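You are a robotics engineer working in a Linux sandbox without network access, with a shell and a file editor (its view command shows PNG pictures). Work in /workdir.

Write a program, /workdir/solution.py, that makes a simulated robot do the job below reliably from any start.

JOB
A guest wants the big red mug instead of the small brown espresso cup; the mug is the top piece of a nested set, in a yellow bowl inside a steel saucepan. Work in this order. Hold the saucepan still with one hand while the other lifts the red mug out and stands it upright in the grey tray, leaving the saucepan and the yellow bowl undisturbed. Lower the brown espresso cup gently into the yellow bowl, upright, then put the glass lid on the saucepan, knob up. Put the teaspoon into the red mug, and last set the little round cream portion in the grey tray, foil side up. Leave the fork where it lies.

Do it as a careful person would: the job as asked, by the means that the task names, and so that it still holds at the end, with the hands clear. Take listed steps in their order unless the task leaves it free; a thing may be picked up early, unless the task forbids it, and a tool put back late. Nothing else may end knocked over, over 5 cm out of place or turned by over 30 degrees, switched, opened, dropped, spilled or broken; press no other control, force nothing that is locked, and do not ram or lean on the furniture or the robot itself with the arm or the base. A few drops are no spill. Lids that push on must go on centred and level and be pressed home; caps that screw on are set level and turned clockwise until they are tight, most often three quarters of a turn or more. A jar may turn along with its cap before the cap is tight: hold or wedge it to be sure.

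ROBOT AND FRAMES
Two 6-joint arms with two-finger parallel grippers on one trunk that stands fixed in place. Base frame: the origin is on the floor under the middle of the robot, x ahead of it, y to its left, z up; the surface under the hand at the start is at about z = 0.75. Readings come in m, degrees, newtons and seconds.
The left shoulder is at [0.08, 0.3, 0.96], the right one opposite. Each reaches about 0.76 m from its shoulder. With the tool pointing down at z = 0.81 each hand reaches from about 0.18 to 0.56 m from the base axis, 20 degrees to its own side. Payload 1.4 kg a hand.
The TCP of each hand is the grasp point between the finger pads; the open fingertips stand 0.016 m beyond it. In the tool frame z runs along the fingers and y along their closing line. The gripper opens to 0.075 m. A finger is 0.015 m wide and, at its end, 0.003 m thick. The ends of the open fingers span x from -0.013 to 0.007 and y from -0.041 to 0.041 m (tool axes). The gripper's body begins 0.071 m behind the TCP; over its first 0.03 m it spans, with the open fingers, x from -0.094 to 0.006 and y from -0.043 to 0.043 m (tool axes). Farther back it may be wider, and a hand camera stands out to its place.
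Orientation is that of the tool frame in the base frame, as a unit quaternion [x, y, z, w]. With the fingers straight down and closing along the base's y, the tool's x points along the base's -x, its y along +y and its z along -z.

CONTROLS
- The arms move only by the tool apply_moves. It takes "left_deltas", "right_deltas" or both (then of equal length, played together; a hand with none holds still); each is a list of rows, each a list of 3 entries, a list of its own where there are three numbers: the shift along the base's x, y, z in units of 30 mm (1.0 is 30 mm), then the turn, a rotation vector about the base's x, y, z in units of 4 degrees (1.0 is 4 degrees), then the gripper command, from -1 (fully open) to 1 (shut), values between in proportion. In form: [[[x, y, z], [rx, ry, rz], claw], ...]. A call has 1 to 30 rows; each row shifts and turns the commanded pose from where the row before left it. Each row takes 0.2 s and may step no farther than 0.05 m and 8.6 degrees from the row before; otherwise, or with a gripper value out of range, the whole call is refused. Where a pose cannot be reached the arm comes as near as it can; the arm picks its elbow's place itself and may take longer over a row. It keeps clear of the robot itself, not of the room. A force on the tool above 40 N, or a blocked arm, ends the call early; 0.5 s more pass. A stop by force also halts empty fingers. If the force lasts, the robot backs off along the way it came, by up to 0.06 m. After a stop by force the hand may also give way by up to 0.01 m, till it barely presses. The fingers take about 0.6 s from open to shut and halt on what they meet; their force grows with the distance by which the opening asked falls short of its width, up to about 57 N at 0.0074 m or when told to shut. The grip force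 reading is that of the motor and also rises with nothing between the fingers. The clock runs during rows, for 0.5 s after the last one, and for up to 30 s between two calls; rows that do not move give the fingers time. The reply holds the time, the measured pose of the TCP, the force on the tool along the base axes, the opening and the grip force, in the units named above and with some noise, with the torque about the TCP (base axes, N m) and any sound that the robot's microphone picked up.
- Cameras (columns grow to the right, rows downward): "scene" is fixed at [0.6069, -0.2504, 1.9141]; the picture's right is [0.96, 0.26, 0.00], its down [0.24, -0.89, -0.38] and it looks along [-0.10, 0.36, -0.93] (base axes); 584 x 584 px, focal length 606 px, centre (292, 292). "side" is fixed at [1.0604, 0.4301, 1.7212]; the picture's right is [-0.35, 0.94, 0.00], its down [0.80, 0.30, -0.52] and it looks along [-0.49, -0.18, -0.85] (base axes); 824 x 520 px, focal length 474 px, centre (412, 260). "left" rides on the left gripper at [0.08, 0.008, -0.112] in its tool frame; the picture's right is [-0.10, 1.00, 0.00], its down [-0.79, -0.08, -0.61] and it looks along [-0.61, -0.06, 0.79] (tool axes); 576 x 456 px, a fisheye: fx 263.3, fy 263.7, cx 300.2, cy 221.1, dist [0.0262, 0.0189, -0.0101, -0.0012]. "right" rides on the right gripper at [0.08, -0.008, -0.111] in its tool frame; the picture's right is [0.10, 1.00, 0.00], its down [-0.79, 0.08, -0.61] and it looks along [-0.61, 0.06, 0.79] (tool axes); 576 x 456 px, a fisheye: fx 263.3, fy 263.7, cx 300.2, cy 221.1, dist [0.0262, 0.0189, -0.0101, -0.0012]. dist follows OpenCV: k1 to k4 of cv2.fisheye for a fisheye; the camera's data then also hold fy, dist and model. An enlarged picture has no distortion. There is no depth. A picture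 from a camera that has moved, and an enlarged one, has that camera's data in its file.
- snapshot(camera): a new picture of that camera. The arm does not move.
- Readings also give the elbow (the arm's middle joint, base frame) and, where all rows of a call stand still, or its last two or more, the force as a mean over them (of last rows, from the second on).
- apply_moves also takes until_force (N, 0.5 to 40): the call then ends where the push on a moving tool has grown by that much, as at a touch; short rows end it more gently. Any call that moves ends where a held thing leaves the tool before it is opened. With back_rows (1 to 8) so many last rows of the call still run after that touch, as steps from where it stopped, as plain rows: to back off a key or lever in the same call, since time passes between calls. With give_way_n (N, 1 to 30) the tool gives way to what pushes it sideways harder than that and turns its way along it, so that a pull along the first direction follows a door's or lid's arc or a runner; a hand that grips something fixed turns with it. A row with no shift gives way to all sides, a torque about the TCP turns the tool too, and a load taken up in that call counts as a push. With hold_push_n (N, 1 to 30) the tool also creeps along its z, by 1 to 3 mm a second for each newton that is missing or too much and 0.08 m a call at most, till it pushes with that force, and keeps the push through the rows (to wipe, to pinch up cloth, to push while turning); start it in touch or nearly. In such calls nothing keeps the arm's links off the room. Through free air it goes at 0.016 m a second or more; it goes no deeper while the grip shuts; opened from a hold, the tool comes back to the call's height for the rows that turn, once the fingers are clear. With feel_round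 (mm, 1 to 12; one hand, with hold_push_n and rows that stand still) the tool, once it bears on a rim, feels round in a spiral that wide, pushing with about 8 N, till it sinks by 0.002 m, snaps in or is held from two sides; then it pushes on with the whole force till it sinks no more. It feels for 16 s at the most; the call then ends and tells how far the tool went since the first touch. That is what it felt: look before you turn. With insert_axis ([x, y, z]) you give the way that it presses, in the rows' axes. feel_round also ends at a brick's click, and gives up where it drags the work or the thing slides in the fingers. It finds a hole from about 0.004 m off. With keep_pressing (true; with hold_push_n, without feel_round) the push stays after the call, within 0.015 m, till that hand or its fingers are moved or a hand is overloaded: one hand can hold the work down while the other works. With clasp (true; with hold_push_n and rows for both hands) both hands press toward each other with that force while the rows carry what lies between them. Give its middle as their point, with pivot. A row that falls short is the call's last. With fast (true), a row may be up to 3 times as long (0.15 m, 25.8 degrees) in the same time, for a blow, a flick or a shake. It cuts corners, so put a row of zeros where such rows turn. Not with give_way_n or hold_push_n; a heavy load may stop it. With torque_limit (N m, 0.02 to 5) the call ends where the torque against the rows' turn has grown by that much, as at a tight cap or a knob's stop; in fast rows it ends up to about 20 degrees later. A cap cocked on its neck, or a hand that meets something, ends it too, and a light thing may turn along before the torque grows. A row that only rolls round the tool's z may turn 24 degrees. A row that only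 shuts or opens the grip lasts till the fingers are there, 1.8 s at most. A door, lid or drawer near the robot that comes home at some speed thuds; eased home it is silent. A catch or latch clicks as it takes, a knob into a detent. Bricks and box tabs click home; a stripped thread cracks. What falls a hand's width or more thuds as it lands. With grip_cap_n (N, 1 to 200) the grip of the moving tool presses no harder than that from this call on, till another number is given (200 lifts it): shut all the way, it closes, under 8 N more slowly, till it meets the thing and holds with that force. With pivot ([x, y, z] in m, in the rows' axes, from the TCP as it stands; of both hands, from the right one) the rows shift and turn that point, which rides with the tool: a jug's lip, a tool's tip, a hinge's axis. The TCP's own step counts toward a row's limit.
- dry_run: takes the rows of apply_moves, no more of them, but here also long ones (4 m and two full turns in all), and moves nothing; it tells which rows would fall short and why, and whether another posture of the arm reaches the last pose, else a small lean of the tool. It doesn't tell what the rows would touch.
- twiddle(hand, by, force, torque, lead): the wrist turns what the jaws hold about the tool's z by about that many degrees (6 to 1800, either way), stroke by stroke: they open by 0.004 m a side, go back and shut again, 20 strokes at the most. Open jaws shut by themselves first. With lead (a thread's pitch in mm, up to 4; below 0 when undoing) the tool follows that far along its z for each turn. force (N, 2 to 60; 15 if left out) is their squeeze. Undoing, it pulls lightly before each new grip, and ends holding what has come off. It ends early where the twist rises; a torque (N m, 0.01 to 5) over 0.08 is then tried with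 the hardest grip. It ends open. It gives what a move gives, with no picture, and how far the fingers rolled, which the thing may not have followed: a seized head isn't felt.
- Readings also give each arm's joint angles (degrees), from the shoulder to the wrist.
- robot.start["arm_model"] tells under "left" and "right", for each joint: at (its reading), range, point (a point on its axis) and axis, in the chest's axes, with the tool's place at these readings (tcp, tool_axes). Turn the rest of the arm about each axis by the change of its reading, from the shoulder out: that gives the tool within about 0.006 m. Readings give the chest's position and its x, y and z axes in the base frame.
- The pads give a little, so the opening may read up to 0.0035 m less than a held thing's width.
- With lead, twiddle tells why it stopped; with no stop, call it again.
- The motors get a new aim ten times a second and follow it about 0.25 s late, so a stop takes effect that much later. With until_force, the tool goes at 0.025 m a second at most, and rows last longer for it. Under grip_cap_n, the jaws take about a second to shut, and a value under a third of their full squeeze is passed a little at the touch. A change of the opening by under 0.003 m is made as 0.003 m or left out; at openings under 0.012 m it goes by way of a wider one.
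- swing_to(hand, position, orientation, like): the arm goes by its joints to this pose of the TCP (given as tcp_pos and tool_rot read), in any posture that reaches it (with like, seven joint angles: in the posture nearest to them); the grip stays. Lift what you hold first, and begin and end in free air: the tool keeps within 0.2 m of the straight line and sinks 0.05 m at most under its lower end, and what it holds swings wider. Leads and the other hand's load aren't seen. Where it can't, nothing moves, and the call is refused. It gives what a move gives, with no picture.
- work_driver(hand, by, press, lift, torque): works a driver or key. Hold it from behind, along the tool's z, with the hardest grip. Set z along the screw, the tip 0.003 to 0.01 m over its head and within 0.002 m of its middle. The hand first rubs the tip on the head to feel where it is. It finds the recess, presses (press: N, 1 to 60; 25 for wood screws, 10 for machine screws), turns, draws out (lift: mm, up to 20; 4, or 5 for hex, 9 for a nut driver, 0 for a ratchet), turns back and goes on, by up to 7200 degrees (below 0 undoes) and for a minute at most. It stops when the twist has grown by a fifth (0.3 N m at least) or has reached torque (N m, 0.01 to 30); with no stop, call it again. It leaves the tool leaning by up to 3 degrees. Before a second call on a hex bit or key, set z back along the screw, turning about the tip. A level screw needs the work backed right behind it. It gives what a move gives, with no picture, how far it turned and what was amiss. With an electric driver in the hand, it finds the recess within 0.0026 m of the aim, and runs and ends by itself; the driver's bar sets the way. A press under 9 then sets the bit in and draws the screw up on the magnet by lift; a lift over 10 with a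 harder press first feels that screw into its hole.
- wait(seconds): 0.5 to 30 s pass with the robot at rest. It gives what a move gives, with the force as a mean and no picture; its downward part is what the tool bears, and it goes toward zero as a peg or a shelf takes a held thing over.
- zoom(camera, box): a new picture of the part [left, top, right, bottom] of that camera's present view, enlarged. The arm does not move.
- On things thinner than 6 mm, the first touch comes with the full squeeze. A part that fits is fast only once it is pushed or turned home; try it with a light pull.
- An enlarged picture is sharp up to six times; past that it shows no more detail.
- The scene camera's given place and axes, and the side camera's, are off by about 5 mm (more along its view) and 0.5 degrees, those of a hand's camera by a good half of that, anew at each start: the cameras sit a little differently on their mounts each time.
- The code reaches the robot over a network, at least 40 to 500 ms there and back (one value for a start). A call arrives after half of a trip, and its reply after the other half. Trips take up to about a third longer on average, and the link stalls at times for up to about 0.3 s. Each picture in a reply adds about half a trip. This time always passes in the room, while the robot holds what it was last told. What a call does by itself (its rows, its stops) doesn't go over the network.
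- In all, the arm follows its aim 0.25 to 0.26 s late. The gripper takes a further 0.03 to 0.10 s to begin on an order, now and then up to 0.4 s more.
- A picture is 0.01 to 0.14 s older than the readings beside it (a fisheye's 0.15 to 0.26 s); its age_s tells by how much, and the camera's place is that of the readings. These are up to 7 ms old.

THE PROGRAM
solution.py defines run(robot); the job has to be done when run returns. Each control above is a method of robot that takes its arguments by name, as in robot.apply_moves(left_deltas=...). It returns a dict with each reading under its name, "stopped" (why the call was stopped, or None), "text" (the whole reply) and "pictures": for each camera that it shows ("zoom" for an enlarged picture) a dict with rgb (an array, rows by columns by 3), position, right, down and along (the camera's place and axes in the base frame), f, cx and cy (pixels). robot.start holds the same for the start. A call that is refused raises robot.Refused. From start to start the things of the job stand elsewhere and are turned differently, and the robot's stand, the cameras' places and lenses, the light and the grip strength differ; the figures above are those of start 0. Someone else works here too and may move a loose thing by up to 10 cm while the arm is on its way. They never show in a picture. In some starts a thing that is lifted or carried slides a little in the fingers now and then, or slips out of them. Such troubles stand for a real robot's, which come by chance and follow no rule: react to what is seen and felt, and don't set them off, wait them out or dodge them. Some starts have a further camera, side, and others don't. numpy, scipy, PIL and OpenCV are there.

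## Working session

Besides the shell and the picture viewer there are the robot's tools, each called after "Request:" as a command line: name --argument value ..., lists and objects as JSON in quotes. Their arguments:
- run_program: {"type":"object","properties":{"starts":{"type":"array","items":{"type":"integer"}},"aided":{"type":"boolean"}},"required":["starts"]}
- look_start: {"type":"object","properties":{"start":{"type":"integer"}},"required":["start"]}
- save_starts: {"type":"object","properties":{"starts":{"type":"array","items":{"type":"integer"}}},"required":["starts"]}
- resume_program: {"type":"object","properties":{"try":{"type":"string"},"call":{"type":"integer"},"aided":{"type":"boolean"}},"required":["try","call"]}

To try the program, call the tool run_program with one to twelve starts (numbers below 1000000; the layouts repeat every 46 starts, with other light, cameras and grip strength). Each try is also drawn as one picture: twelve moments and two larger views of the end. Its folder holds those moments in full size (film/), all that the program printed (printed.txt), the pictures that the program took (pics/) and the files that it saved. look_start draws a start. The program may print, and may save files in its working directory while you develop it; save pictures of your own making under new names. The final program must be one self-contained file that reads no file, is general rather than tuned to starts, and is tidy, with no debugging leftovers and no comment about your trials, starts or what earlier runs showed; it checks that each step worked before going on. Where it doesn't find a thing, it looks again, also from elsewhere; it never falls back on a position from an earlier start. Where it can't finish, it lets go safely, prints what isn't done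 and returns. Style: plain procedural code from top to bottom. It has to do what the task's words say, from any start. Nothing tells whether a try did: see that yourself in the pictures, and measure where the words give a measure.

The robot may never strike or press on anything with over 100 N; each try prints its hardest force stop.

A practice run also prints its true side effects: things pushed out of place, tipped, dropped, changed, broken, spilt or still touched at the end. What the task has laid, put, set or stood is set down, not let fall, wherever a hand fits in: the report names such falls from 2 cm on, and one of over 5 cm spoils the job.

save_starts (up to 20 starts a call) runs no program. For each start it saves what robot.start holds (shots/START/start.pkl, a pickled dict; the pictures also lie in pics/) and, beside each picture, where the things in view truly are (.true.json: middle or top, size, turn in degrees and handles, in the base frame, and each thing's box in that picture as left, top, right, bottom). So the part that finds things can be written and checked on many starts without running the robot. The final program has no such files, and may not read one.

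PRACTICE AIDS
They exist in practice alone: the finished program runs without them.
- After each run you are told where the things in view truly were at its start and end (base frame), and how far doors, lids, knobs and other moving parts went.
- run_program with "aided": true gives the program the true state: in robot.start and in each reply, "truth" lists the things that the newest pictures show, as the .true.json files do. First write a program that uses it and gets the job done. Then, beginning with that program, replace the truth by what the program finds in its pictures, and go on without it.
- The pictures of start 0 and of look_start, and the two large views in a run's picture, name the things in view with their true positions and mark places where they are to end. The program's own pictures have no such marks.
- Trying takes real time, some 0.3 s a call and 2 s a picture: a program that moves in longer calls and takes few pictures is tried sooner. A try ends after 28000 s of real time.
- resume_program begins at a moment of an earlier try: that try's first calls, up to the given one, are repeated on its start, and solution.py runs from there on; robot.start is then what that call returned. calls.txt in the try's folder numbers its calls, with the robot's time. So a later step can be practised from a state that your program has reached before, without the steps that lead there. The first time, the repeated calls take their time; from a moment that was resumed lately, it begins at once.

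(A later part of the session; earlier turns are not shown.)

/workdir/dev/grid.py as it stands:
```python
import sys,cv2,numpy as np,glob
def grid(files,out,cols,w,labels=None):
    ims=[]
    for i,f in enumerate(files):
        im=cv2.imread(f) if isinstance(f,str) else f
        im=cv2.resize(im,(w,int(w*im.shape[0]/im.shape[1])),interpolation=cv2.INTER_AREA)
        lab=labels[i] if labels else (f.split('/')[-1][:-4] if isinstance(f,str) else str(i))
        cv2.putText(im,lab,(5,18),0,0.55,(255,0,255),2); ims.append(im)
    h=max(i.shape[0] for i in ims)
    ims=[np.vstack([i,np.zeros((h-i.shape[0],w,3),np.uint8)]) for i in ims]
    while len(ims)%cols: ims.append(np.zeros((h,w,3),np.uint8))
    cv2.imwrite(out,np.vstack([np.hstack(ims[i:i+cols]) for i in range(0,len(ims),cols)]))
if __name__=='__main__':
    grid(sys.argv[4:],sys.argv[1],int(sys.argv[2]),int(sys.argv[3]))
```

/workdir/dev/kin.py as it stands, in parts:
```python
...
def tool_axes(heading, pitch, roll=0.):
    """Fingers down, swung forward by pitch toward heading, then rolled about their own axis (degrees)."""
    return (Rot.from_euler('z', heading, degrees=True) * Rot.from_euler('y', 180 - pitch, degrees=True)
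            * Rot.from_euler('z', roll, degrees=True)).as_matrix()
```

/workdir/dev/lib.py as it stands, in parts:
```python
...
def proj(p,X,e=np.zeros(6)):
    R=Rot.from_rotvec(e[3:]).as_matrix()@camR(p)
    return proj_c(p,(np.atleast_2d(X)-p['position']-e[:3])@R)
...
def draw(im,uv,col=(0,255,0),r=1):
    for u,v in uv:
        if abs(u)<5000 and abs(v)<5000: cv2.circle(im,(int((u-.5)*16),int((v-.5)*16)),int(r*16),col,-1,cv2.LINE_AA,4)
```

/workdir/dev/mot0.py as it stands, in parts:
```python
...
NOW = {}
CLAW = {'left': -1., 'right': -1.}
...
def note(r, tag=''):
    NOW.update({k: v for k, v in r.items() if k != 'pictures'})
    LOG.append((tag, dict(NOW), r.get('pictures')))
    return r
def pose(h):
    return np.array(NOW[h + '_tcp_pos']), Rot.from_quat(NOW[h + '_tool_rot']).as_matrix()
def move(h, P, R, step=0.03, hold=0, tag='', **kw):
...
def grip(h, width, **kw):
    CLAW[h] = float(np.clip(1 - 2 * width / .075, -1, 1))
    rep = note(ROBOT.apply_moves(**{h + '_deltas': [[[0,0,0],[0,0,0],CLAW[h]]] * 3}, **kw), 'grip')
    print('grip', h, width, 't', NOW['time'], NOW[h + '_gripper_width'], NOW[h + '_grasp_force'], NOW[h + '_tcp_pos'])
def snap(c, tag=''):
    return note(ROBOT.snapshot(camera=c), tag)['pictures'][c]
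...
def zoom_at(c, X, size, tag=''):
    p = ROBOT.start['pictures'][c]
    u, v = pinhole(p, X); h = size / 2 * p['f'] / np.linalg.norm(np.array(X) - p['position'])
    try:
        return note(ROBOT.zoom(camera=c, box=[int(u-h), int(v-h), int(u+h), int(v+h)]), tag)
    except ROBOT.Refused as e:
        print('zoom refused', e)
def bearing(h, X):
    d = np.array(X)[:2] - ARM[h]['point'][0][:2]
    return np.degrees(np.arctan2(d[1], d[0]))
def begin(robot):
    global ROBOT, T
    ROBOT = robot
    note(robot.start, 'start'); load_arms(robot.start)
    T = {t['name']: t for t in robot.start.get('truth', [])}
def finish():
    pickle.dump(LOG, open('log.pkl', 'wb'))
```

View /workdir/dev/g1.png

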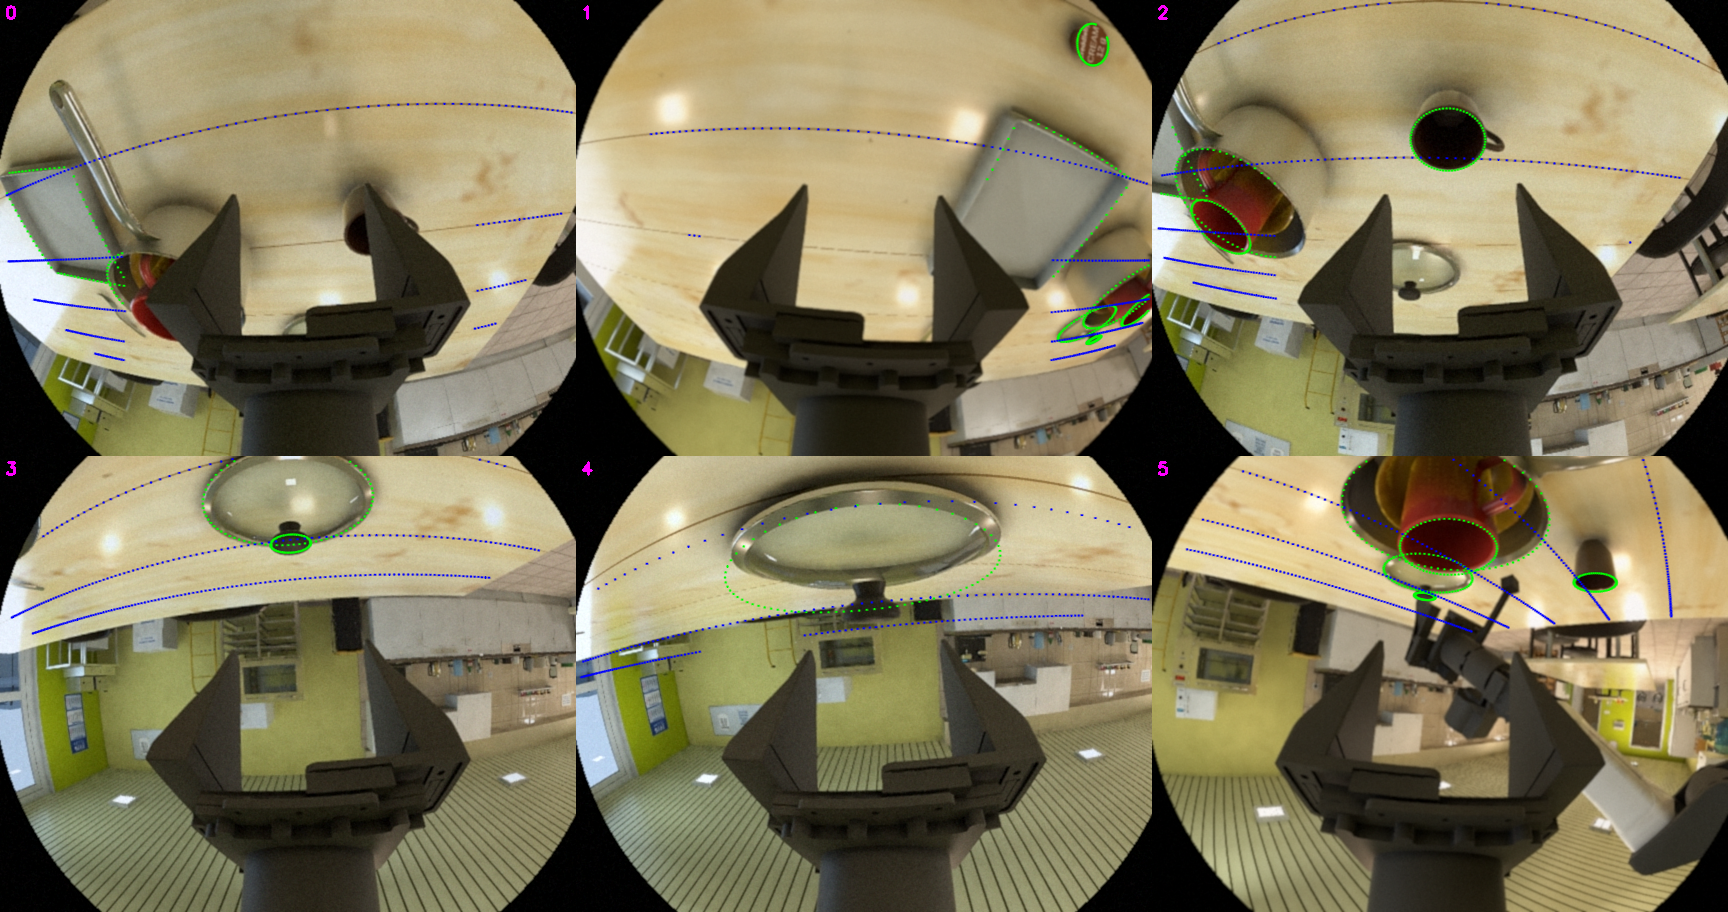

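```bash
cd /workdir/dev; df -h /workdir | tail -1; cat > e6.py <<'E'
from lib import *
from grid import grid
np.set_printoptions(precision=4,suppress=True,linewidth=200)
ims=[]
for h in('left','right'):
  A=[]
  for s in range(60):
    S=pickle.load(open(f'../shots/{s}/start.pkl','rb'));p=S['pictures'][h]
    R=Rot.from_quat(S[h+'_tool_rot']).as_matrix();t=np.array(S[h+'_tcp_pos'])
    A.append(np.r_[(p['position']-t)@R,p['along']@R,p['right']@R,p['f'],p['cx'],p['cy'],p['dist'][0],p['rgb'].shape[:2],np.median(p['rgb'][60:160,200:400].reshape(-1,3),0)])
    if s in (1,2,3,4,5,6):
        im=p['rgb'][...,::-1].copy()
        X=np.array([[x,y,.016] for x in(-.013,0,.007) for y in(-.0375,.0375,-.0405,.0405)]+[[0,0,0]])
        draw(im,proj(p,X@R.T+t),r=.7)
        ims.append(cv2.resize(im[140:340,170:430],None,fx=2,fy=2,interpolation=cv2.INTER_CUBIC))
  A=np.array(A);print(h,'\n',A.mean(0),'\n',A.std(0),'\n',A.min(0),'\n',A.max(0))
grid(ims,'g1.png',4,480)
E
python3 e6.py
```

```text
/dev/vda        252G  1.9G   80G   3% /
left 
 [  0.08     0.0079  -0.1118  -0.6092  -0.0595   0.7908  -0.0975   0.9952  -0.0002 263.3    300.2    221.1      0.0262 456.     576.     173.9583 157.9667 111.7667] 
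 [ 0.0006  0.0005  0.0002  0.0009  0.0012  0.0007  0.0011  0.0001  0.0015  0.      0.      0.      0.      0.      0.     16.7044 13.9475 11.4052] 
 [  0.079    0.0069  -0.1122  -0.6115  -0.0622   0.7891  -0.1001   0.9949  -0.0032 263.3    300.2    221.1      0.0262 456.     576.     123.     111.      73.    ] 
 [  0.0813   0.0088  -0.1113  -0.6072  -0.0568   0.7924  -0.0946   0.9955   0.0029 263.3    300.2    221.1      0.0262 456.     576.     217.     192.     138.    ]
right 
 [  0.0799  -0.008   -0.1113  -0.6091   0.06     0.7908   0.098    0.9952  -0.0001 263.3    300.2    221.1      0.0262 456.     576.     176.375  167.4667 134.25  ] 
 [ 0.0009  0.0008  0.0002  0.0011  0.0014  0.0008  0.001   0.0001  0.0016  0.      0.      0.      0.      0.      0.     27.0911 21.9435 16.7458] 
 [  0.0785  -0.0092  -0.1116  -0.6117   0.0573   0.7889   0.0952   0.9948  -0.0036 263.3    300.2    221.1      0.0262 456.     576.     125.     124.     104.    ] 
 [  0.0818  -0.0066  -0.111   -0.6064   0.0632   0.7927   0.1007   0.9955   0.003  263.3    300.2    221.1      0.0262 456.     576.     246.5    221.     167.    ]
```

View /workdir/dev/g1.png

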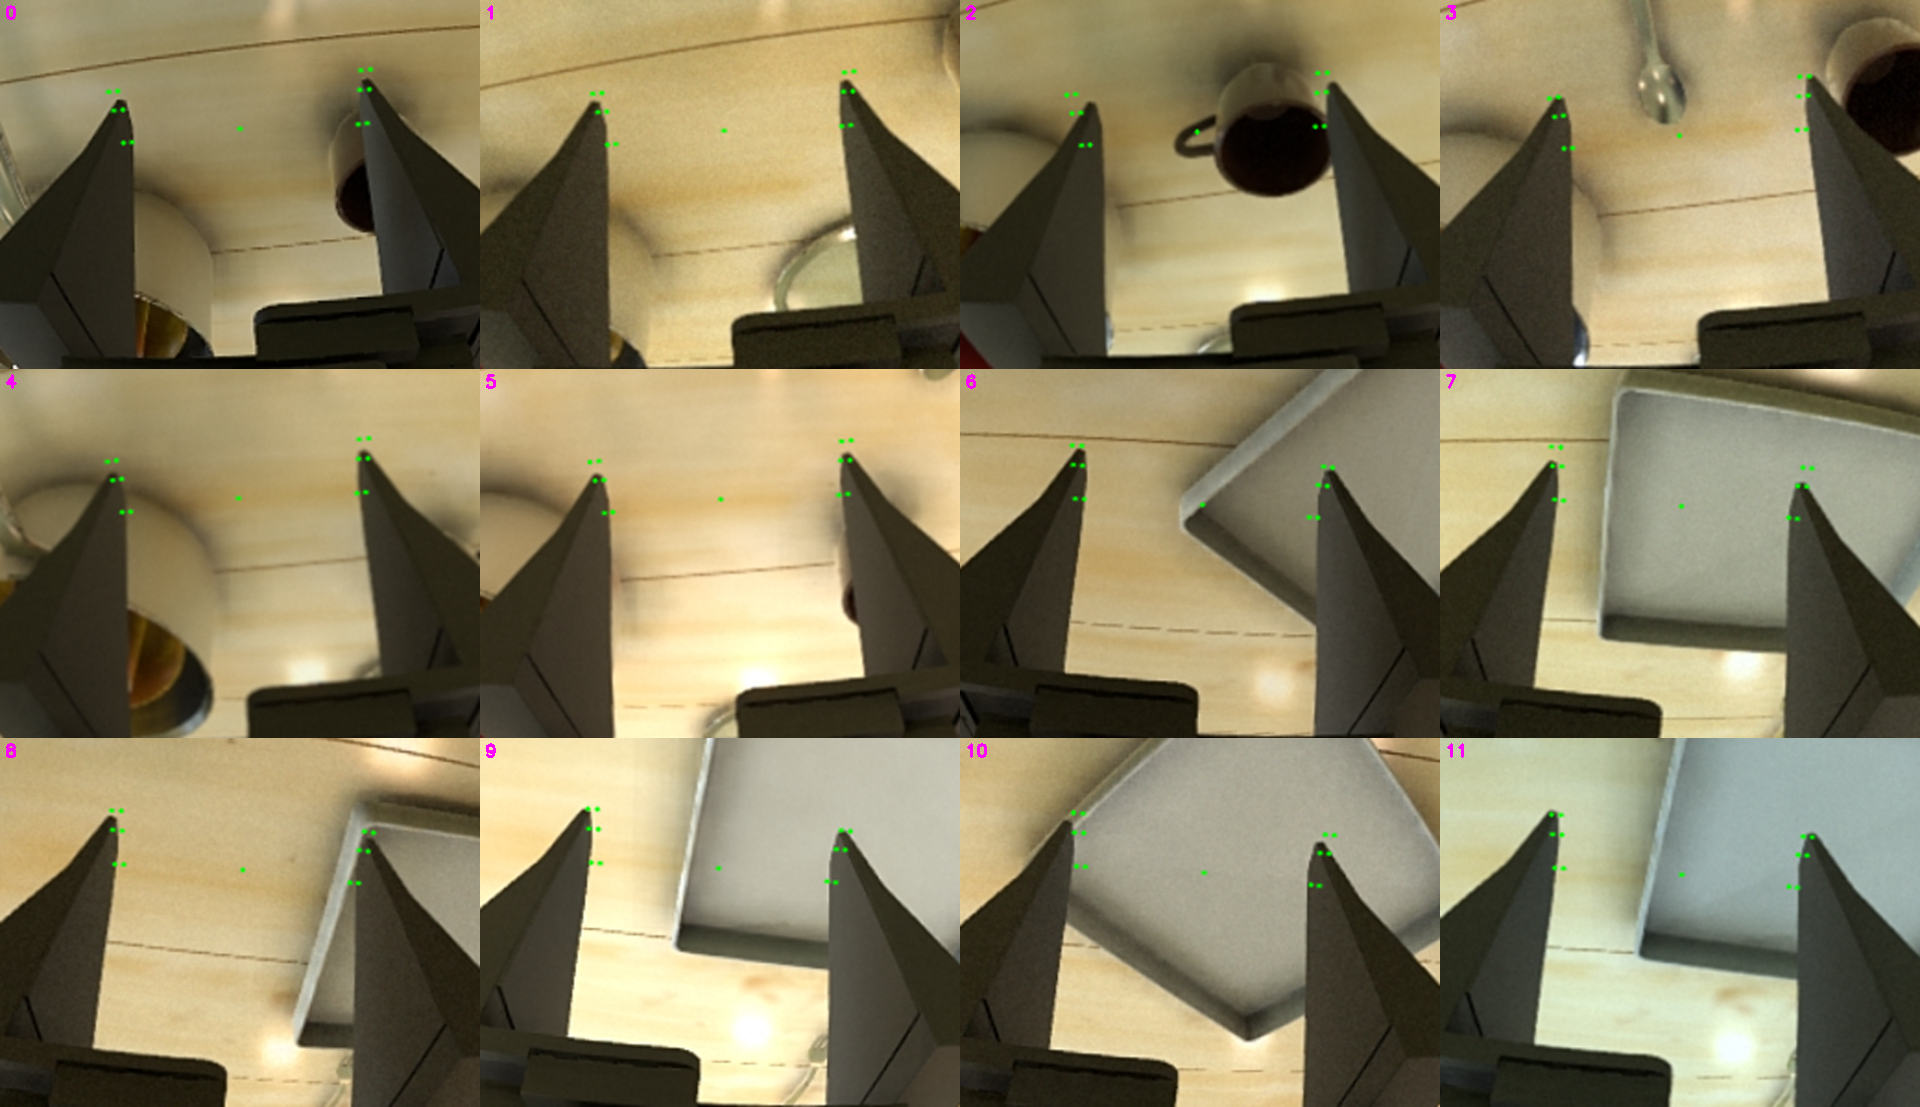

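```bash
cd /workdir; cat >> dev/mot0.py <<'E'
def fishuv(p, X):
    d = np.asarray(X) - p['position']; x, y, z = d@p['right'], d@p['down'], d@p['along']
    r = np.hypot(x, y); th = np.arctan2(r, z); k = p['dist']; td = th*(1+k[0]*th**2+k[1]*th**4+k[2]*th**6+k[3]*th**8)
    return p['cx']+p['f']*td*x/r, p['cy']+p['f']*td*y/r
def hzoom(h, X, size, tag=''):
    p = snap(h, tag); u, v = fishuv(p, X); s = np.arctan(size/2/np.linalg.norm(X-p['position']))*p['f']
    return note(ROBOT.zoom(camera=h, box=[int(u-s), int(v-s), int(u+s), int(v+s)]), tag)
def camera_to(h, C, heading, pitch, roll=0):
    R = tool_axes(heading, pitch, roll)
    return np.array(C) - R @ [0.08, 0, -0.112], R
E
cat > dev/x2.py <<'E'
def run(robot):
    begin(robot)
    h='left'
    move(h,[0.45,0.3,1.0],tool_axes(0,30))
    for roll in(0,90):
        R=tool_axes(0,90,roll)
        for i in range(2): move(h,[0.62,0.3,1.08],R)
        zoom_at('scene',pose(h)[0]-R[:,2]*0.11,0.34,'gr');zoom_at('side',pose(h)[0]-R[:,2]*0.11,0.34,'gr')
    move(h,[0.45,0.3,1.0],tool_axes(0,30))
    sp=np.array(T['teaspoon']['centre'])
    move(h,*camera_to(h,[0.30,0.42,0.95],0,0));hzoom(h,np.array([0.30,0.42,0.75]),0.2,'x')
    move(h,[0.2,0.6,0.95],tool_axes(65,10))
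    h='right'
    move(h,[0.36,-0.2,0.95],tool_axes(30,30))
    for i in range(2): move(h,*camera_to(h,[0.30,-0.14,0.84],60,52))
    hzoom(h,np.array([0.40,0.13,0.82]),0.3,'handle')
    hzoom(h,np.array([0.54,0.13,0.82]),0.2,'pan')
    move(h,[0.36,-0.2,0.95],tool_axes(30,30))
    for i in range(2): move(h,*camera_to(h,[0.21,-0.25,0.80],60,50))
    hzoom(h,np.array(T['cream portion']['centre']),0.07,'cream')
    finish()
E
cat dev/kin.py dev/mot0.py dev/x2.py > solution.py
```

```text
(no output)
```

Request:
run_program --starts '[0]' --aided true

```text
start 0: the program crashed; ended at 15 s after 13 calls; force stops 0; side effects: none; picture: runs/006_start0/film.png
truly, at the start (base frame, m): saucepan middle [0.467, 0.13, 0.799], turned 180.0 degrees; red mug middle [0.526, 0.13, 0.823], turned -180.0 degrees; spoon tray middle [0.478, -0.097, 0.764], turned -98.0 degrees; yellow bowl middle [0.544, 0.13, 0.785], turned -180.0 degrees; espresso cup middle [0.487, 0.373, 0.78], turned 75.0 degrees; saucepan lid middle [0.793, 0.309, 0.779], turned 56.0 degrees; teaspoon middle [0.237, 0.425, 0.755], turned -89.0 degrees; cream portion middle [0.263, -0.12, 0.759], turned -172.0 degrees; fork middle [0.75, -0.15, 0.756], turned -180.0 degrees
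truly, at the end (base frame, m): saucepan middle [0.467, 0.13, 0.799], turned 180.0 degrees; red mug middle [0.526, 0.13, 0.823], turned -180.0 degrees; spoon tray middle [0.478, -0.097, 0.764], turned -98.0 degrees; yellow bowl middle [0.544, 0.13, 0.785], turned -180.0 degrees; espresso cup middle [0.487, 0.373, 0.78], turned 75.0 degrees; saucepan lid middle [0.793, 0.309, 0.779], turned 56.0 degrees; teaspoon middle [0.237, 0.425, 0.755], turned -89.0 degrees; cream portion middle [0.263, -0.12, 0.759], turned -172.0 degrees; fork middle [0.75, -0.15, 0.756], turned -180.0 degrees
 left t=1.7 n=5 err [-0.1 -1.3 -3.8] [ 0.1  0.8 -0.3] F [-0.9, 1.1, -2.1] w 0.075 0.2 None []
 left t=4.2 n=9 err [-1.8  0.5  7.9] [-0.2 -0.8  0.1] F [2.4, -1.0, 1.6] w 0.075 0.1 None []
 left t=4.9 n=1 err [ 0.6 -0.3  1.1] [-0.2 -0.3  0.2] F [-3.2, -0.1, -0.4] w 0.075 0.0 None []
 left t=8.3 n=13 err [2.1 1.2 1.1] [-0.3 -0.2  0.1] F [-1.2, 0.0, 1.4] w 0.075 0.0 None []
 left t=9.0 n=1 err [ 0.1  0.3 -4.4] [ 0.1  0.3 -0. ] F [1.7, 0.1, 1.0] w 0.075 0.0 None []
 left t=12.8 n=15 err [-0.1 -1.7 -1.3] [ 0.7 -0.3 -0.8] F [0.9, -0.5, 1.1] w 0.075 0.0 None []
 left t=14.9 n=8 err [ 0.6 -1.9  0.2] [-0.7  0.1  1. ] F [-0.4, -0.9, -0.9] w 0.075 0.1 None []
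Traceback (most recent call last):
  File "solution.py", line 141, in run
    move(h,*camera_to(h,[0.30,0.42,0.95],0,0));hzoom(h,np.array([0.30,0.42,0.75]),0.2,'x')
                                               ~~~~~^^^^^^^^^^^^^^^^^^^^^^^^^^^^^^^^^^^^^^
  File "solution.py", line 127, in hzoom
    return note(ROBOT.zoom(camera=h, box=[int(u-s), int(v-s), int(u+s), int(v+s)]), tag)
                ~~~~~~~~~~^^^^^^^^^^^^^^^^^^^^^^^^^^^^^^^^^^^^^^^^^^^^^^^^^^^^^^^^
Refused: -77 is not a number from 0 to 456
```

```bash
cd /workdir; f=($(ls runs/006_start0/pics/*zoom.png)); python3 dev/grid.py dev/g1.png 3 600 ${f[0]} ${f[2]} ${f[3]} ${f[5]} ${f[6]} ${f[7]}
```

```text
(no output)
```

View /workdir/dev/g1.png

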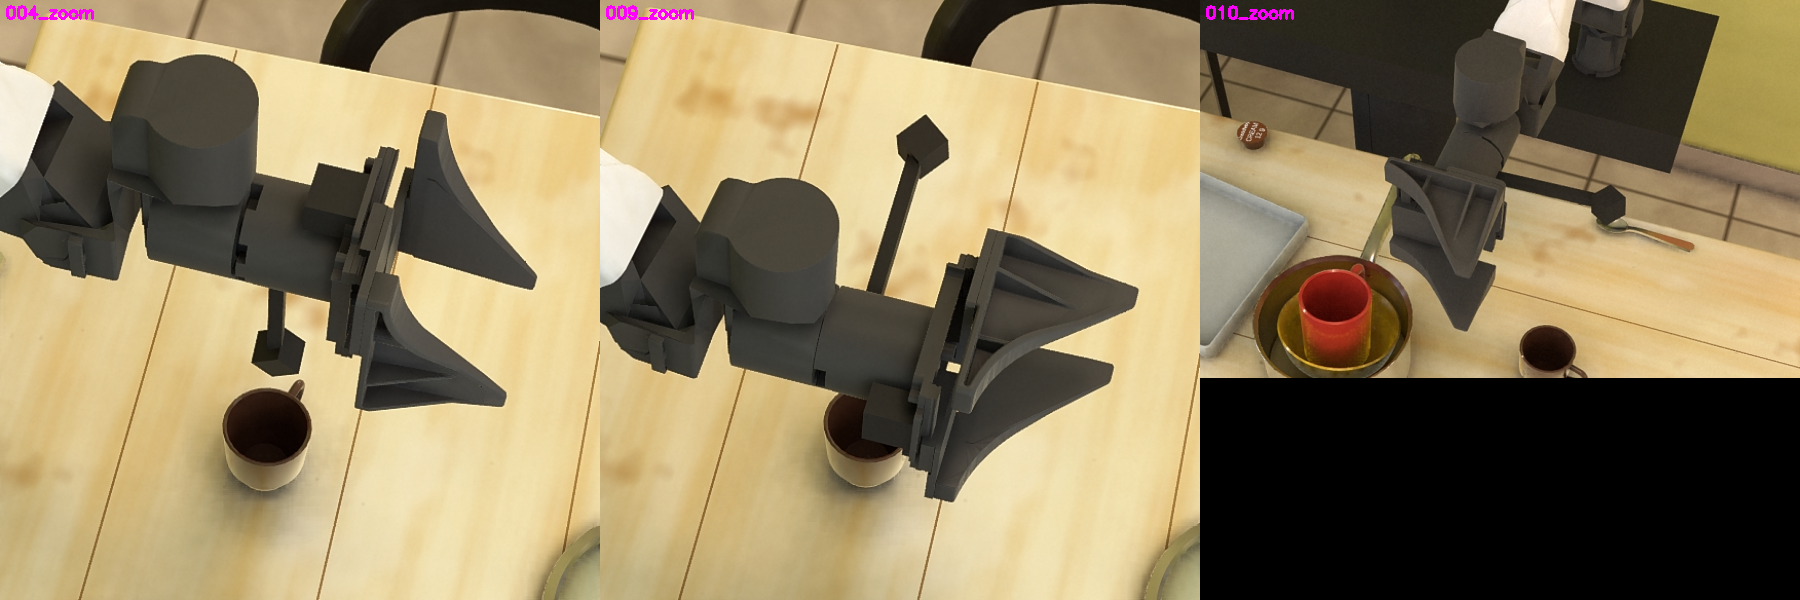

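```bash
cd /workdir; sed -i 's/box=\[int(u-s), int(v-s), int(u+s), int(v+s)\]), tag)/box=[max(0,int(u-s)), max(0,int(v-s)), min(576,int(u+s)), min(456,int(v+s))]), tag)/' dev/mot0.py
cat > dev/x2.py <<'E'
def run(robot):
    begin(robot)
    h='left'
    move(h,[0.40,0.42,0.9],tool_axes(0,0))
    move(h,[0.2,0.6,0.95],tool_axes(65,10))
    h='right'
    move(h,[0.36,-0.2,0.95],tool_axes(30,30))
    for i in range(2): move(h,*camera_to(h,[0.30,-0.14,0.84],60,52))
    hzoom(h,np.array([0.40,0.13,0.82]),0.3,'handle')
    hzoom(h,np.array([0.54,0.13,0.82]),0.2,'pan')
    move(h,[0.36,-0.2,0.95],tool_axes(30,30))
    for i in range(2): move(h,*camera_to(h,[0.21,-0.25,0.80],60,50))
    hzoom(h,np.array(T['cream portion']['centre']),0.07,'cream')
    move(h,[0.3,-0.3,0.95],tool_axes(0,30))
    h='left'
    move(h,[0.3,0.45,0.95],tool_axes(20,30))
    for i in range(2): move(h,*camera_to(h,[0.12,0.43,0.83],0,40))
    hzoom(h,np.array(T['teaspoon']['centre']),0.16,'spoon')
    move(h,[0.4,0.45,0.95],tool_axes(20,30))
    move(h,[0.6,0.33,0.95],tool_axes(0,50))
    for i in range(2): move(h,*camera_to(h,[0.58,0.31,0.80],0,55))
    hzoom(h,np.array(T['saucepan lid']['centre']),0.22,'lid')
    hzoom(h,np.array(T['saucepan lid']['handles'][0]),0.07,'lid')
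    finish()
E
cat dev/kin.py dev/mot0.py dev/x2.py > solution.py
```

```text
(no output)
```

Request:
run_program --starts '[0]' --aided true

```text
start 0: the program ran to its end; ended at 28 s after 28 calls; force stops 0; side effects: none; picture: runs/007_start0/film.png
truly, at the start (base frame, m): saucepan middle [0.467, 0.13, 0.799], turned 180.0 degrees; red mug middle [0.526, 0.13, 0.823], turned -180.0 degrees; spoon tray middle [0.478, -0.097, 0.764], turned -98.0 degrees; yellow bowl middle [0.544, 0.13, 0.785], turned -180.0 degrees; espresso cup middle [0.487, 0.373, 0.78], turned 75.0 degrees; saucepan lid middle [0.793, 0.309, 0.779], turned 56.0 degrees; teaspoon middle [0.237, 0.425, 0.755], turned -89.0 degrees; cream portion middle [0.263, -0.12, 0.759], turned -172.0 degrees; fork middle [0.75, -0.15, 0.756], turned -180.0 degrees
truly, at the end (base frame, m): saucepan middle [0.467, 0.13, 0.799], turned 180.0 degrees; red mug middle [0.526, 0.13, 0.823], turned -180.0 degrees; spoon tray middle [0.478, -0.097, 0.764], turned -98.0 degrees; yellow bowl middle [0.544, 0.13, 0.785], turned -180.0 degrees; espresso cup middle [0.487, 0.373, 0.78], turned 75.0 degrees; saucepan lid middle [0.859, 0.272, 0.779], turned 56.0 degrees; teaspoon middle [0.237, 0.425, 0.755], turned -89.0 degrees; cream portion middle [0.263, -0.12, 0.759], turned -172.0 degrees
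 left t=1.6 n=5 err [-0.8 -1.7  1.4] [ 0.3 -0.3 -0.1] F [-4.0, -0.9, -1.1] w 0.075 0.2 None []
 left t=4.2 n=10 err [0.4 1.2 0.4] [-0.2  0.1 -0.3] F [-2.5, -5.9, -2.7] w 0.075 0.1 None []
 right t=6.2 n=7 err [ 0.5 -1.5 -0.1] [-0.3  0.2 -0.6] F [4.3, 0.0, 1.5] w 0.075 0.0 None []
 right t=8.3 n=8 err [-0.7 -1.3  1.3] [ 0.3 -0.  -0.1] F [-3.3, -2.8, 2.2] w 0.075 0.1 None []
 right t=9.1 n=1 err [-3.   0.4 -2.1] [-0.2  0.1  0.2] F [-3.2, -3.8, 1.5] w 0.075 0.0 None []
 right t=11.6 n=8 err [ 1.6  4.7 -3.9] [0.  0.4 0.9] F [-2.2, 0.9, -3.9] w 0.075 0.1 None []
 right t=13.7 n=7 err [ 1.8 -1.1  5.7] [ 0.4 -0.1 -1. ] F [-2.3, -0.1, 2.5] w 0.075 0.1 None []
 right t=14.4 n=1 err [-0.7 -0.9 -0.1] [-0.3 -0.  -0.1] F [-0.6, -0.9, 3.7] w 0.075 0.1 None []
 right t=17.0 n=9 err [-2.   0.6 -2.2] [ 0.3 -0.4  1. ] F [-3.0, 1.5, -4.4] w 0.075 0.0 None []
 left t=18.9 n=7 err [ 0.7  3.  -1.9] [-0.6  0.2  1.1] F [-0.7, -1.2, 0.3] w 0.075 0.1 None []
 left t=20.5 n=6 err [11.9  4.2 38.8] [-0.2  1.9  4.6] F [0.2, -2.0, -0.5] w 0.075 0.0 None ["left hand out of reach, approached as far as the arm can: row 5 (row 5: the arm would meet the robot's body; short by 0.012 m and 2.0 degrees)"]
 left t=21.3 n=2 err [11.8  4.1 38.7] [-0.2  1.9  4.6] F [-0.1, -0.7, 0.8] w 0.075 0.1 None ["left hand out of reach, approached as far as the arm can: row 1 (row 1: the arm would meet the robot's body; short by 0.02 m and 2.0 degrees)"]
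 left t=23.2 n=6 err [-2.1 -2.4 -1.6] [-0.4 -0.3 -0.7] F [-6.1, -0.8, -1.5] w 0.075 0.3 None []
 left t=25.4 n=8 err [-2.7  1.8  1.3] [-0.1  0.7  1. ] F [-7.4, 0.4, -0.5] w 0.075 0.0 None []
 left t=27.3 n=7 err [1.7 0.4 2.2] [ 0.2 -0.2 -0.7] F [-12.4, -0.5, 2.6] w 0.075 0.0 None []
 left t=28.1 n=1 err [2.4 0.  3.2] [ 0.3 -0.4 -0.4] F [-3.3, 0.9, 2.3] w 0.075 0.0 None []
```

```bash
cd /workdir; python3 dev/grid.py dev/g1.png 3 600 runs/007_start0/pics/*zoom.png
```

```text
(no output)
```

View /workdir/dev/g1.png

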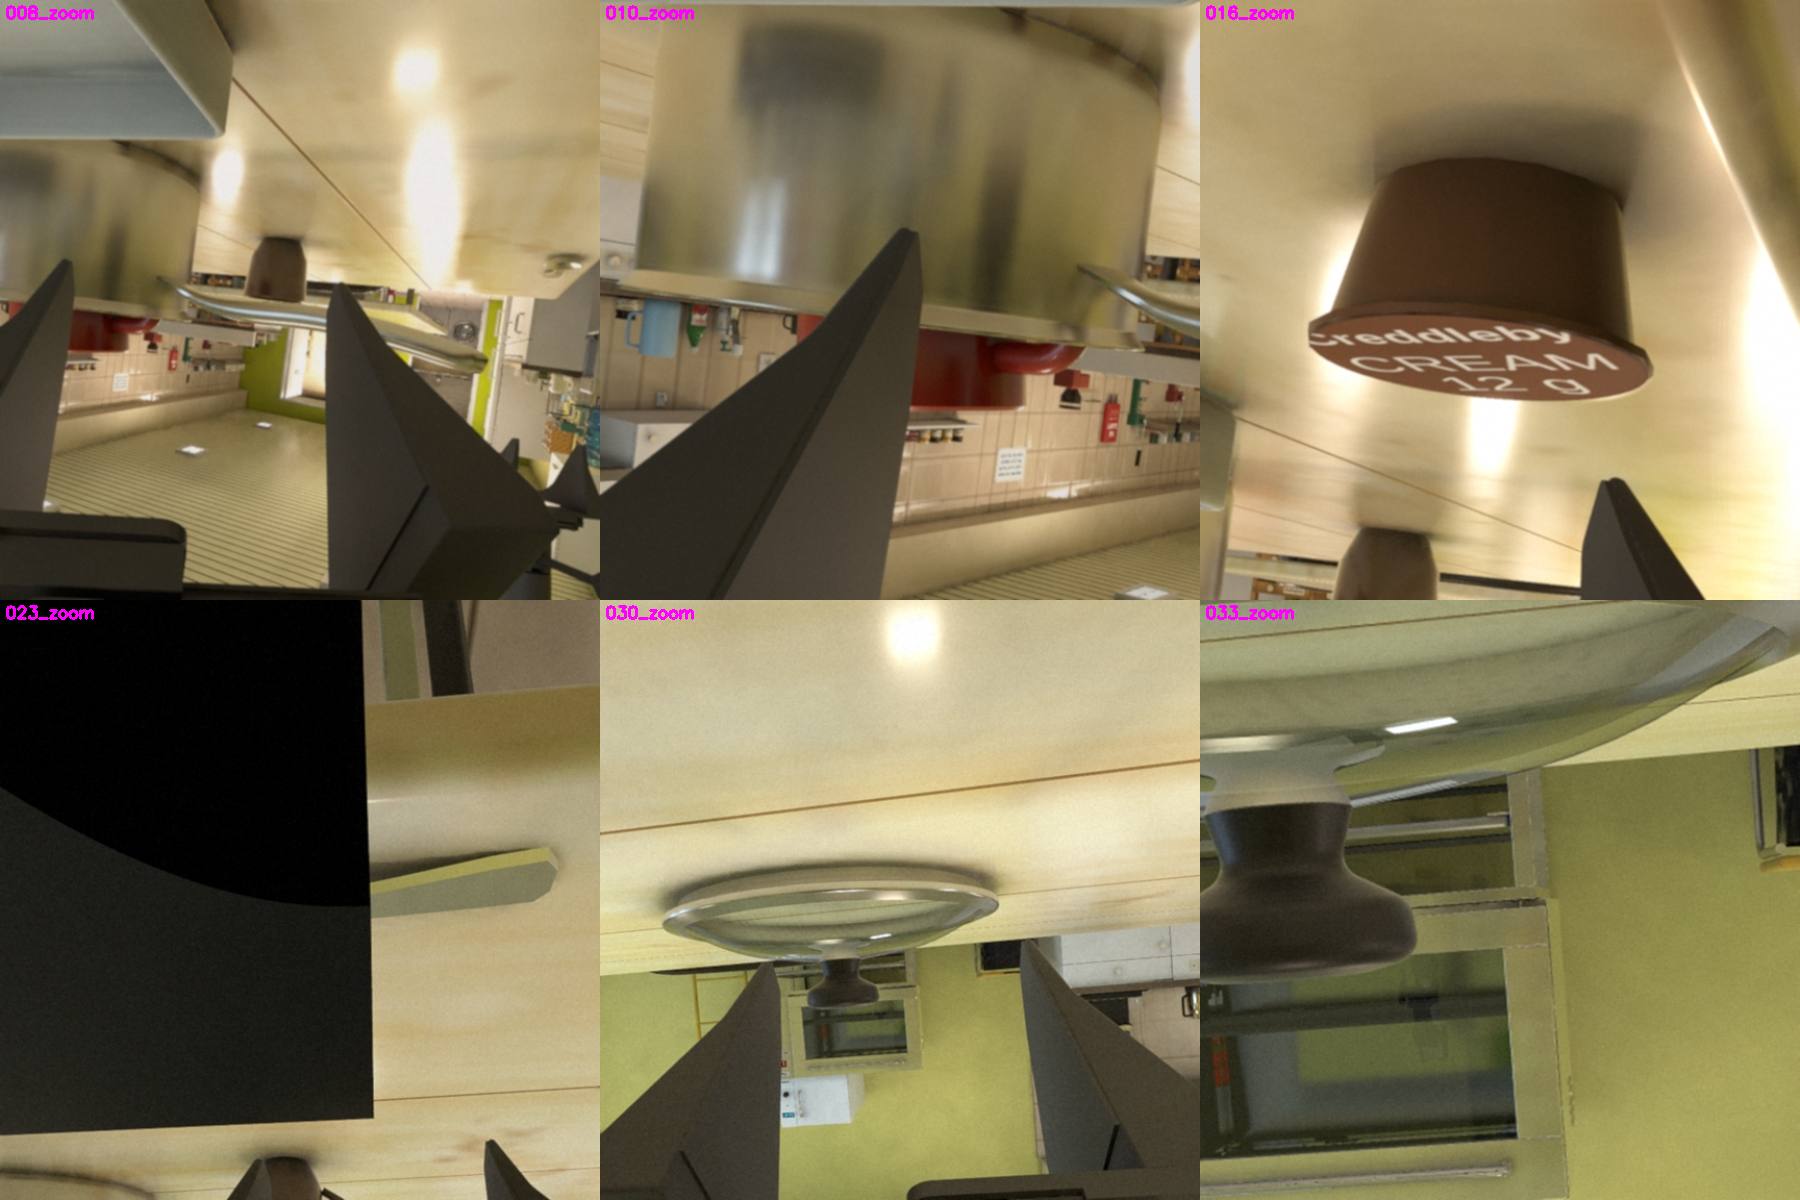

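```bash
cd /workdir; cat >> dev/mot0.py <<'E'
def truth(n, fresh=True):
    if fresh: snap('scene')
    for t in NOW.get('truth', []):
        if t['name'] == n: T[n] = t
    t = T[n]; print('   truth', n, t['centre'], t['yaw'], t['tilt'], t['foot_top_z']); return np.array(t['centre'])
def rows(h, d, n=1, **kw):
    rep = note(ROBOT.apply_moves(**{h + '_deltas': [[(np.array(d)/n/.03).tolist(), [0,0,0], CLAW[h]]]*n}, **kw))
    extra = [l for l in rep['text'].split('\n') if not l.startswith(('left_', 'right_', 'chest', 'time')) and 'allow a turn' not in l]
    print('rows', np.round(np.array(d)*1000), kw, 't', NOW['time'], NOW[h+'_tcp_pos'], NOW[h+'_ft_force'], rep['stopped'], extra)
E
cat > dev/x3.py <<'E'
def run(robot):
    begin(robot)
    h='left'
    move(h,[0.55,0.33,0.95],tool_axes(0,50));grip(h,0.0,grip_cap_n=10)
    for rad,pitch,roll in((0.05,64,55),(0.075,50,0)):
        c=truth('saucepan lid');b=bearing(h,c);u=np.array([np.cos(np.radians(b)),np.sin(np.radians(b)),0])
        R=tool_axes(b,pitch,roll)
        tip=np.r_[c[:2],0.81]-rad*u
        for i in range(2): move(h,tip-R[:,2]*.016,R)
        c=truth('saucepan lid')
        z=pose(h)[0][2];lag=0
        for i in range(20):
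            rows(h,[0,0,-.004],2);lag=pose(h)[0][2]-(z-.004*(i+1))
            if lag>0.009: break
        truth('saucepan lid',False)
        zoom_at('side',pose(h)[0]-R[:,2]*.05,0.3)
        for i in range(3):
            rows(h,-u*.02,5);truth('saucepan lid')
        rows(h,[0,0,.06],4);truth('saucepan lid')
E
cat dev/kin.py dev/mot0.py dev/x3.py > solution.py
```

```text
(no output)
```

Request:
run_program --starts '[25]' --aided true

```text
start 25: the program ran to its end; ended at 44 s after 45 calls; force stops 0; side effects: none; picture: runs/008_start25/film.png
truly, at the start (base frame, m): saucepan middle [0.467, 0.13, 0.799], turned 180.0 degrees; red mug middle [0.526, 0.13, 0.823], turned -180.0 degrees; spoon tray middle [0.458, -0.26, 0.764], turned 110.0 degrees; yellow bowl middle [0.544, 0.13, 0.785], turned -180.0 degrees; espresso cup middle [0.475, 0.43, 0.78], turned -53.0 degrees; saucepan lid middle [0.818, 0.35, 0.779], turned -11.0 degrees; teaspoon middle [0.315, 0.349, 0.755], turned 168.0 degrees; cream portion middle [0.413, -0.006, 0.759], turned 170.0 degrees; fork middle [0.75, -0.15, 0.756], turned -180.0 degrees
truly, at the end (base frame, m): saucepan middle [0.467, 0.13, 0.799], turned 180.0 degrees; red mug middle [0.526, 0.13, 0.823], turned -180.0 degrees; spoon tray middle [0.458, -0.26, 0.764], turned 110.0 degrees; yellow bowl middle [0.544, 0.13, 0.785], turned -180.0 degrees; espresso cup middle [0.475, 0.43, 0.78], turned -53.0 degrees; saucepan lid middle [0.822, 0.351, 0.779], turned -11.0 degrees; teaspoon middle [0.315, 0.349, 0.755], turned 168.0 degrees; cream portion middle [0.413, -0.006, 0.759], turned 170.0 degrees; fork middle [0.75, -0.15, 0.756], turned -180.0 degrees
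e []
rows [ 0.  0. -4.] {} t 17.8 [0.7583, 0.3441, 0.8004] [-8.1, 0.2, 3.3] None []
   truth saucepan lid [0.821, 0.35, 0.779] -11.0 0 [0.75, 0.808]
rows [-20.  -1.  -0.] {} t 19.4 [0.7436, 0.3428, 0.7964] [9.6, -0.3, -0.5] None []
   truth saucepan lid [0.821, 0.351, 0.779] -11.0 0 [0.75, 0.808]
rows [-20.  -1.  -0.] {} t 21.1 [0.7206, 0.3417, 0.7885] [2.4, 1.3, 0.3] None []
   truth saucepan lid [0.82, 0.351, 0.779] -11.0 0 [0.75, 0.808]
rows [-20.  -1.  -0.] {} t 22.7 [0.6963, 0.3401, 0.7782] [6.0, 0.3, -2.6] None []
   truth saucepan lid [0.819, 0.351, 0.779] -12.0 0 [0.75, 0.808]
rows [ 0.  0. 60.] {} t 24.1 [0.6949, 0.3399, 0.8371] [6.2, -0.2, -3.1] None []
   truth saucepan lid [0.819, 0.351, 0.779] -12.0 0 [0.75, 0.808]
   truth saucepan lid [0.819, 0.351, 0.779] -12.0 0 [0.75, 0.808]
 left t=26.8 n=9 err [-0.2 -1.9 10.1] [ 0.3 -0.5  0.4] F [0.1, 0.0, 0.2] w 0.0 0.1 None []
 left t=27.7 n=1 err [-0.5 -1.9  0. ] [-0.3 -0.1 -0. ] F [-17.1, -1.7, 1.1] w 0.0 0.1 None []
   truth saucepan lid [0.819, 0.351, 0.779] -12.0 0 [0.75, 0.808]
rows [ 0.  0. -4.] {} t 28.7 [0.7309, 0.3442, 0.8175] [-8.0, -0.9, 1.5] None []
rows [ 0.  0. -4.] {} t 29.6 [0.7325, 0.345, 0.8179] [1.1, 0.6, 1.3] None []
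rows [ 0.  0. -4.] {} t 30.6 [0.7317, 0.345, 0.8121] [-9.5, -0.5, 2.5] None []
rows [ 0.  0. -4.] {} t 31.5 [0.733, 0.3454, 0.8098] [1.2, 0.2, 2.0] None []
rows [ 0.  0. -4.] {} t 32.5 [0.7328, 0.3445, 0.8065] [-8.2, -0.3, 2.3] None []
rows [ 0.  0. -4.] {} t 33.4 [0.7321, 0.3453, 0.8003] [-5.6, -1.5, 1.2] None []
rows [ 0.  0. -4.] {} t 34.4 [0.7315, 0.3451, 0.7948] [-3.3, 0.0, 2.0] None []
rows [ 0.  0. -4.] {} t 35.3 [0.7324, 0.3455, 0.7925] [1.5, -0.3, 0.4] None []
rows [ 0.  0. -4.] {} t 36.3 [0.7324, 0.3454, 0.7899] [0.2, -0.5, 1.4] None []
rows [ 0.  0. -4.] {} t 37.2 [0.7347, 0.3455, 0.7896] [-11.2, -1.2, 3.2] None []
   truth saucepan lid [0.82, 0.351, 0.779] -11.0 0 [0.75, 0.808]
rows [-20.  -1.  -0.] {} t 38.9 [0.7173, 0.3445, 0.7798] [5.9, 1.2, 0.0] None []
   truth saucepan lid [0.822, 0.351, 0.779] -11.0 0 [0.75, 0.808]
rows [-20.  -1.  -0.] {} t 40.5 [0.698, 0.3433, 0.7779] [2.8, 0.2, -0.3] None []
   truth saucepan lid [0.822, 0.351, 0.779] -11.0 0 [0.75, 0.808]
rows [-20.  -1.  -0.] {} t 42.1 [0.6781, 0.3418, 0.7783] [11.9, 0.7, -3.3] None []
   truth saucepan lid [0.822, 0.351, 0.779] -11.0 0 [0.75, 0.808]
rows [ 0.  0. 60.] {} t 43.5 [0.6674, 0.3396, 0.8208] [-1.5, 0.2, -5.3] None []
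   truth saucepan lid [0.822, 0.351, 0.779] -11.0 0 [0.75, 0.808]
```

```bash
cd /workdir; cat runs/008_start25/printed.txt | cut -c1-170 | head -28
```

```text
 left t=2.2 n=8 err [-1.3 -0.6 -2.8] [0.1 0.8 0.2] F [8.9, -0.1, 0.0] w 0.075 0.1 None []
grip left 0.0 t 7.9 0.0 0.0 [0.5486, 0.3306, 0.9471]
   truth saucepan lid [0.818, 0.35, 0.779] -11.0 0 [0.75, 0.808]
 left t=10.3 n=9 err [0.6 2.3 9.5] [-0.4 -0.9 -0.3] F [-9.1, -0.8, 1.9] w 0.0 0.1 None []
 left t=11.1 n=1 err [-0.4  1.1 -1.3] [-0.2 -0.2 -0.1] F [-7.3, -0.4, 2.7] w 0.0 0.1 None []
   truth saucepan lid [0.818, 0.35, 0.779] -11.0 0 [0.75, 0.808]
rows [ 0.  0. -4.] {} t 12.1 [0.754, 0.3448, 0.8133] [-7.2, 1.1, 2.5] None []
rows [ 0.  0. -4.] {} t 13.1 [0.7547, 0.3446, 0.8085] [-8.4, 0.6, 3.6] None []
rows [ 0.  0. -4.] {} t 14.0 [0.7537, 0.3437, 0.8032] [-3.6, 0.5, 1.6] None []
rows [ 0.  0. -4.] {} t 14.9 [0.7546, 0.3438, 0.8007] [-10.9, 0.3, 3.4] None []
rows [ 0.  0. -4.] {} t 15.9 [0.7559, 0.3437, 0.8014] [-3.8, 0.3, 2.8] None []
rows [ 0.  0. -4.] {} t 16.9 [0.7567, 0.3447, 0.8005] [-10.5, -0.4, 3.8] None []
rows [ 0.  0. -4.] {} t 17.8 [0.7583, 0.3441, 0.8004] [-8.1, 0.2, 3.3] None []
   truth saucepan lid [0.821, 0.35, 0.779] -11.0 0 [0.75, 0.808]
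rows [-20.  -1.  -0.] {} t 19.4 [0.7436, 0.3428, 0.7964] [9.6, -0.3, -0.5] None []
   truth saucepan lid [0.821, 0.351, 0.779] -11.0 0 [0.75, 0.808]
rows [-20.  -1.  -0.] {} t 21.1 [0.7206, 0.3417, 0.7885] [2.4, 1.3, 0.3] None []
   truth saucepan lid [0.82, 0.351, 0.779] -11.0 0 [0.75, 0.808]
rows [-20.  -1.  -0.] {} t 22.7 [0.6963, 0.3401, 0.7782] [6.0, 0.3, -2.6] None []
   truth saucepan lid [0.819, 0.351, 0.779] -12.0 0 [0.75, 0.808]
rows [ 0.  0. 60.] {} t 24.1 [0.6949, 0.3399, 0.8371] [6.2, -0.2, -3.1] None []
   truth saucepan lid [0.819, 0.351, 0.779] -12.0 0 [0.75, 0.808]
   truth saucepan lid [0.819, 0.351, 0.779] -12.0 0 [0.75, 0.808]
 left t=26.8 n=9 err [-0.2 -1.9 10.1] [ 0.3 -0.5  0.4] F [0.1, 0.0, 0.2] w 0.0 0.1 None []
 left t=27.7 n=1 err [-0.5 -1.9  0. ] [-0.3 -0.1 -0. ] F [-17.1, -1.7, 1.1] w 0.0 0.1 None []
   truth saucepan lid [0.819, 0.351, 0.779] -12.0 0 [0.75, 0.808]
rows [ 0.  0. -4.] {} t 28.7 [0.7309, 0.3442, 0.8175] [-8.0, -0.9, 1.5] None []
rows [ 0.  0. -4.] {} t 29.6 [0.7325, 0.345, 0.8179] [1.1, 0.6, 1.3] None []
```

```bash
cd /workdir; cat > dev/x3.py <<'E'
def run(robot):
    begin(robot)
    h='left'
    move(h,[0.55,0.33,0.95],tool_axes(0,50));grip(h,0.0,grip_cap_n=20)
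    for rad,z0,pitch,roll,F in((0.085,0.78,50,0,10),(0.05,0.795,64,55,10),(0.085,0.78,64,55,10),(0.05,0.795,55,0,10),(0.03,0.80,58,0,10)):
        c=truth('saucepan lid');b=bearing(h,c);u=np.array([np.cos(np.radians(b)),np.sin(np.radians(b)),0])
        R=tool_axes(b,pitch,roll)
        tip=np.r_[c[:2],z0]-rad*u
        move(h,tip-R[:,2]*.016+[0,0,.03],R)
        move(h,tip-R[:,2]*.016,R)
        rows(h,[0,0,0],8,hold_push_n=F,insert_axis=[0,0,-1])
        truth('saucepan lid')
        zoom_at('side',pose(h)[0]-R[:,2]*.03,0.25)
        rows(h,-u*.03,10,hold_push_n=F,insert_axis=[0,0,-1]);truth('saucepan lid')
        rows(h,[0,0,.08],4)
E
cat dev/kin.py dev/mot0.py dev/x3.py > solution.py
```

```text
(no output)
```

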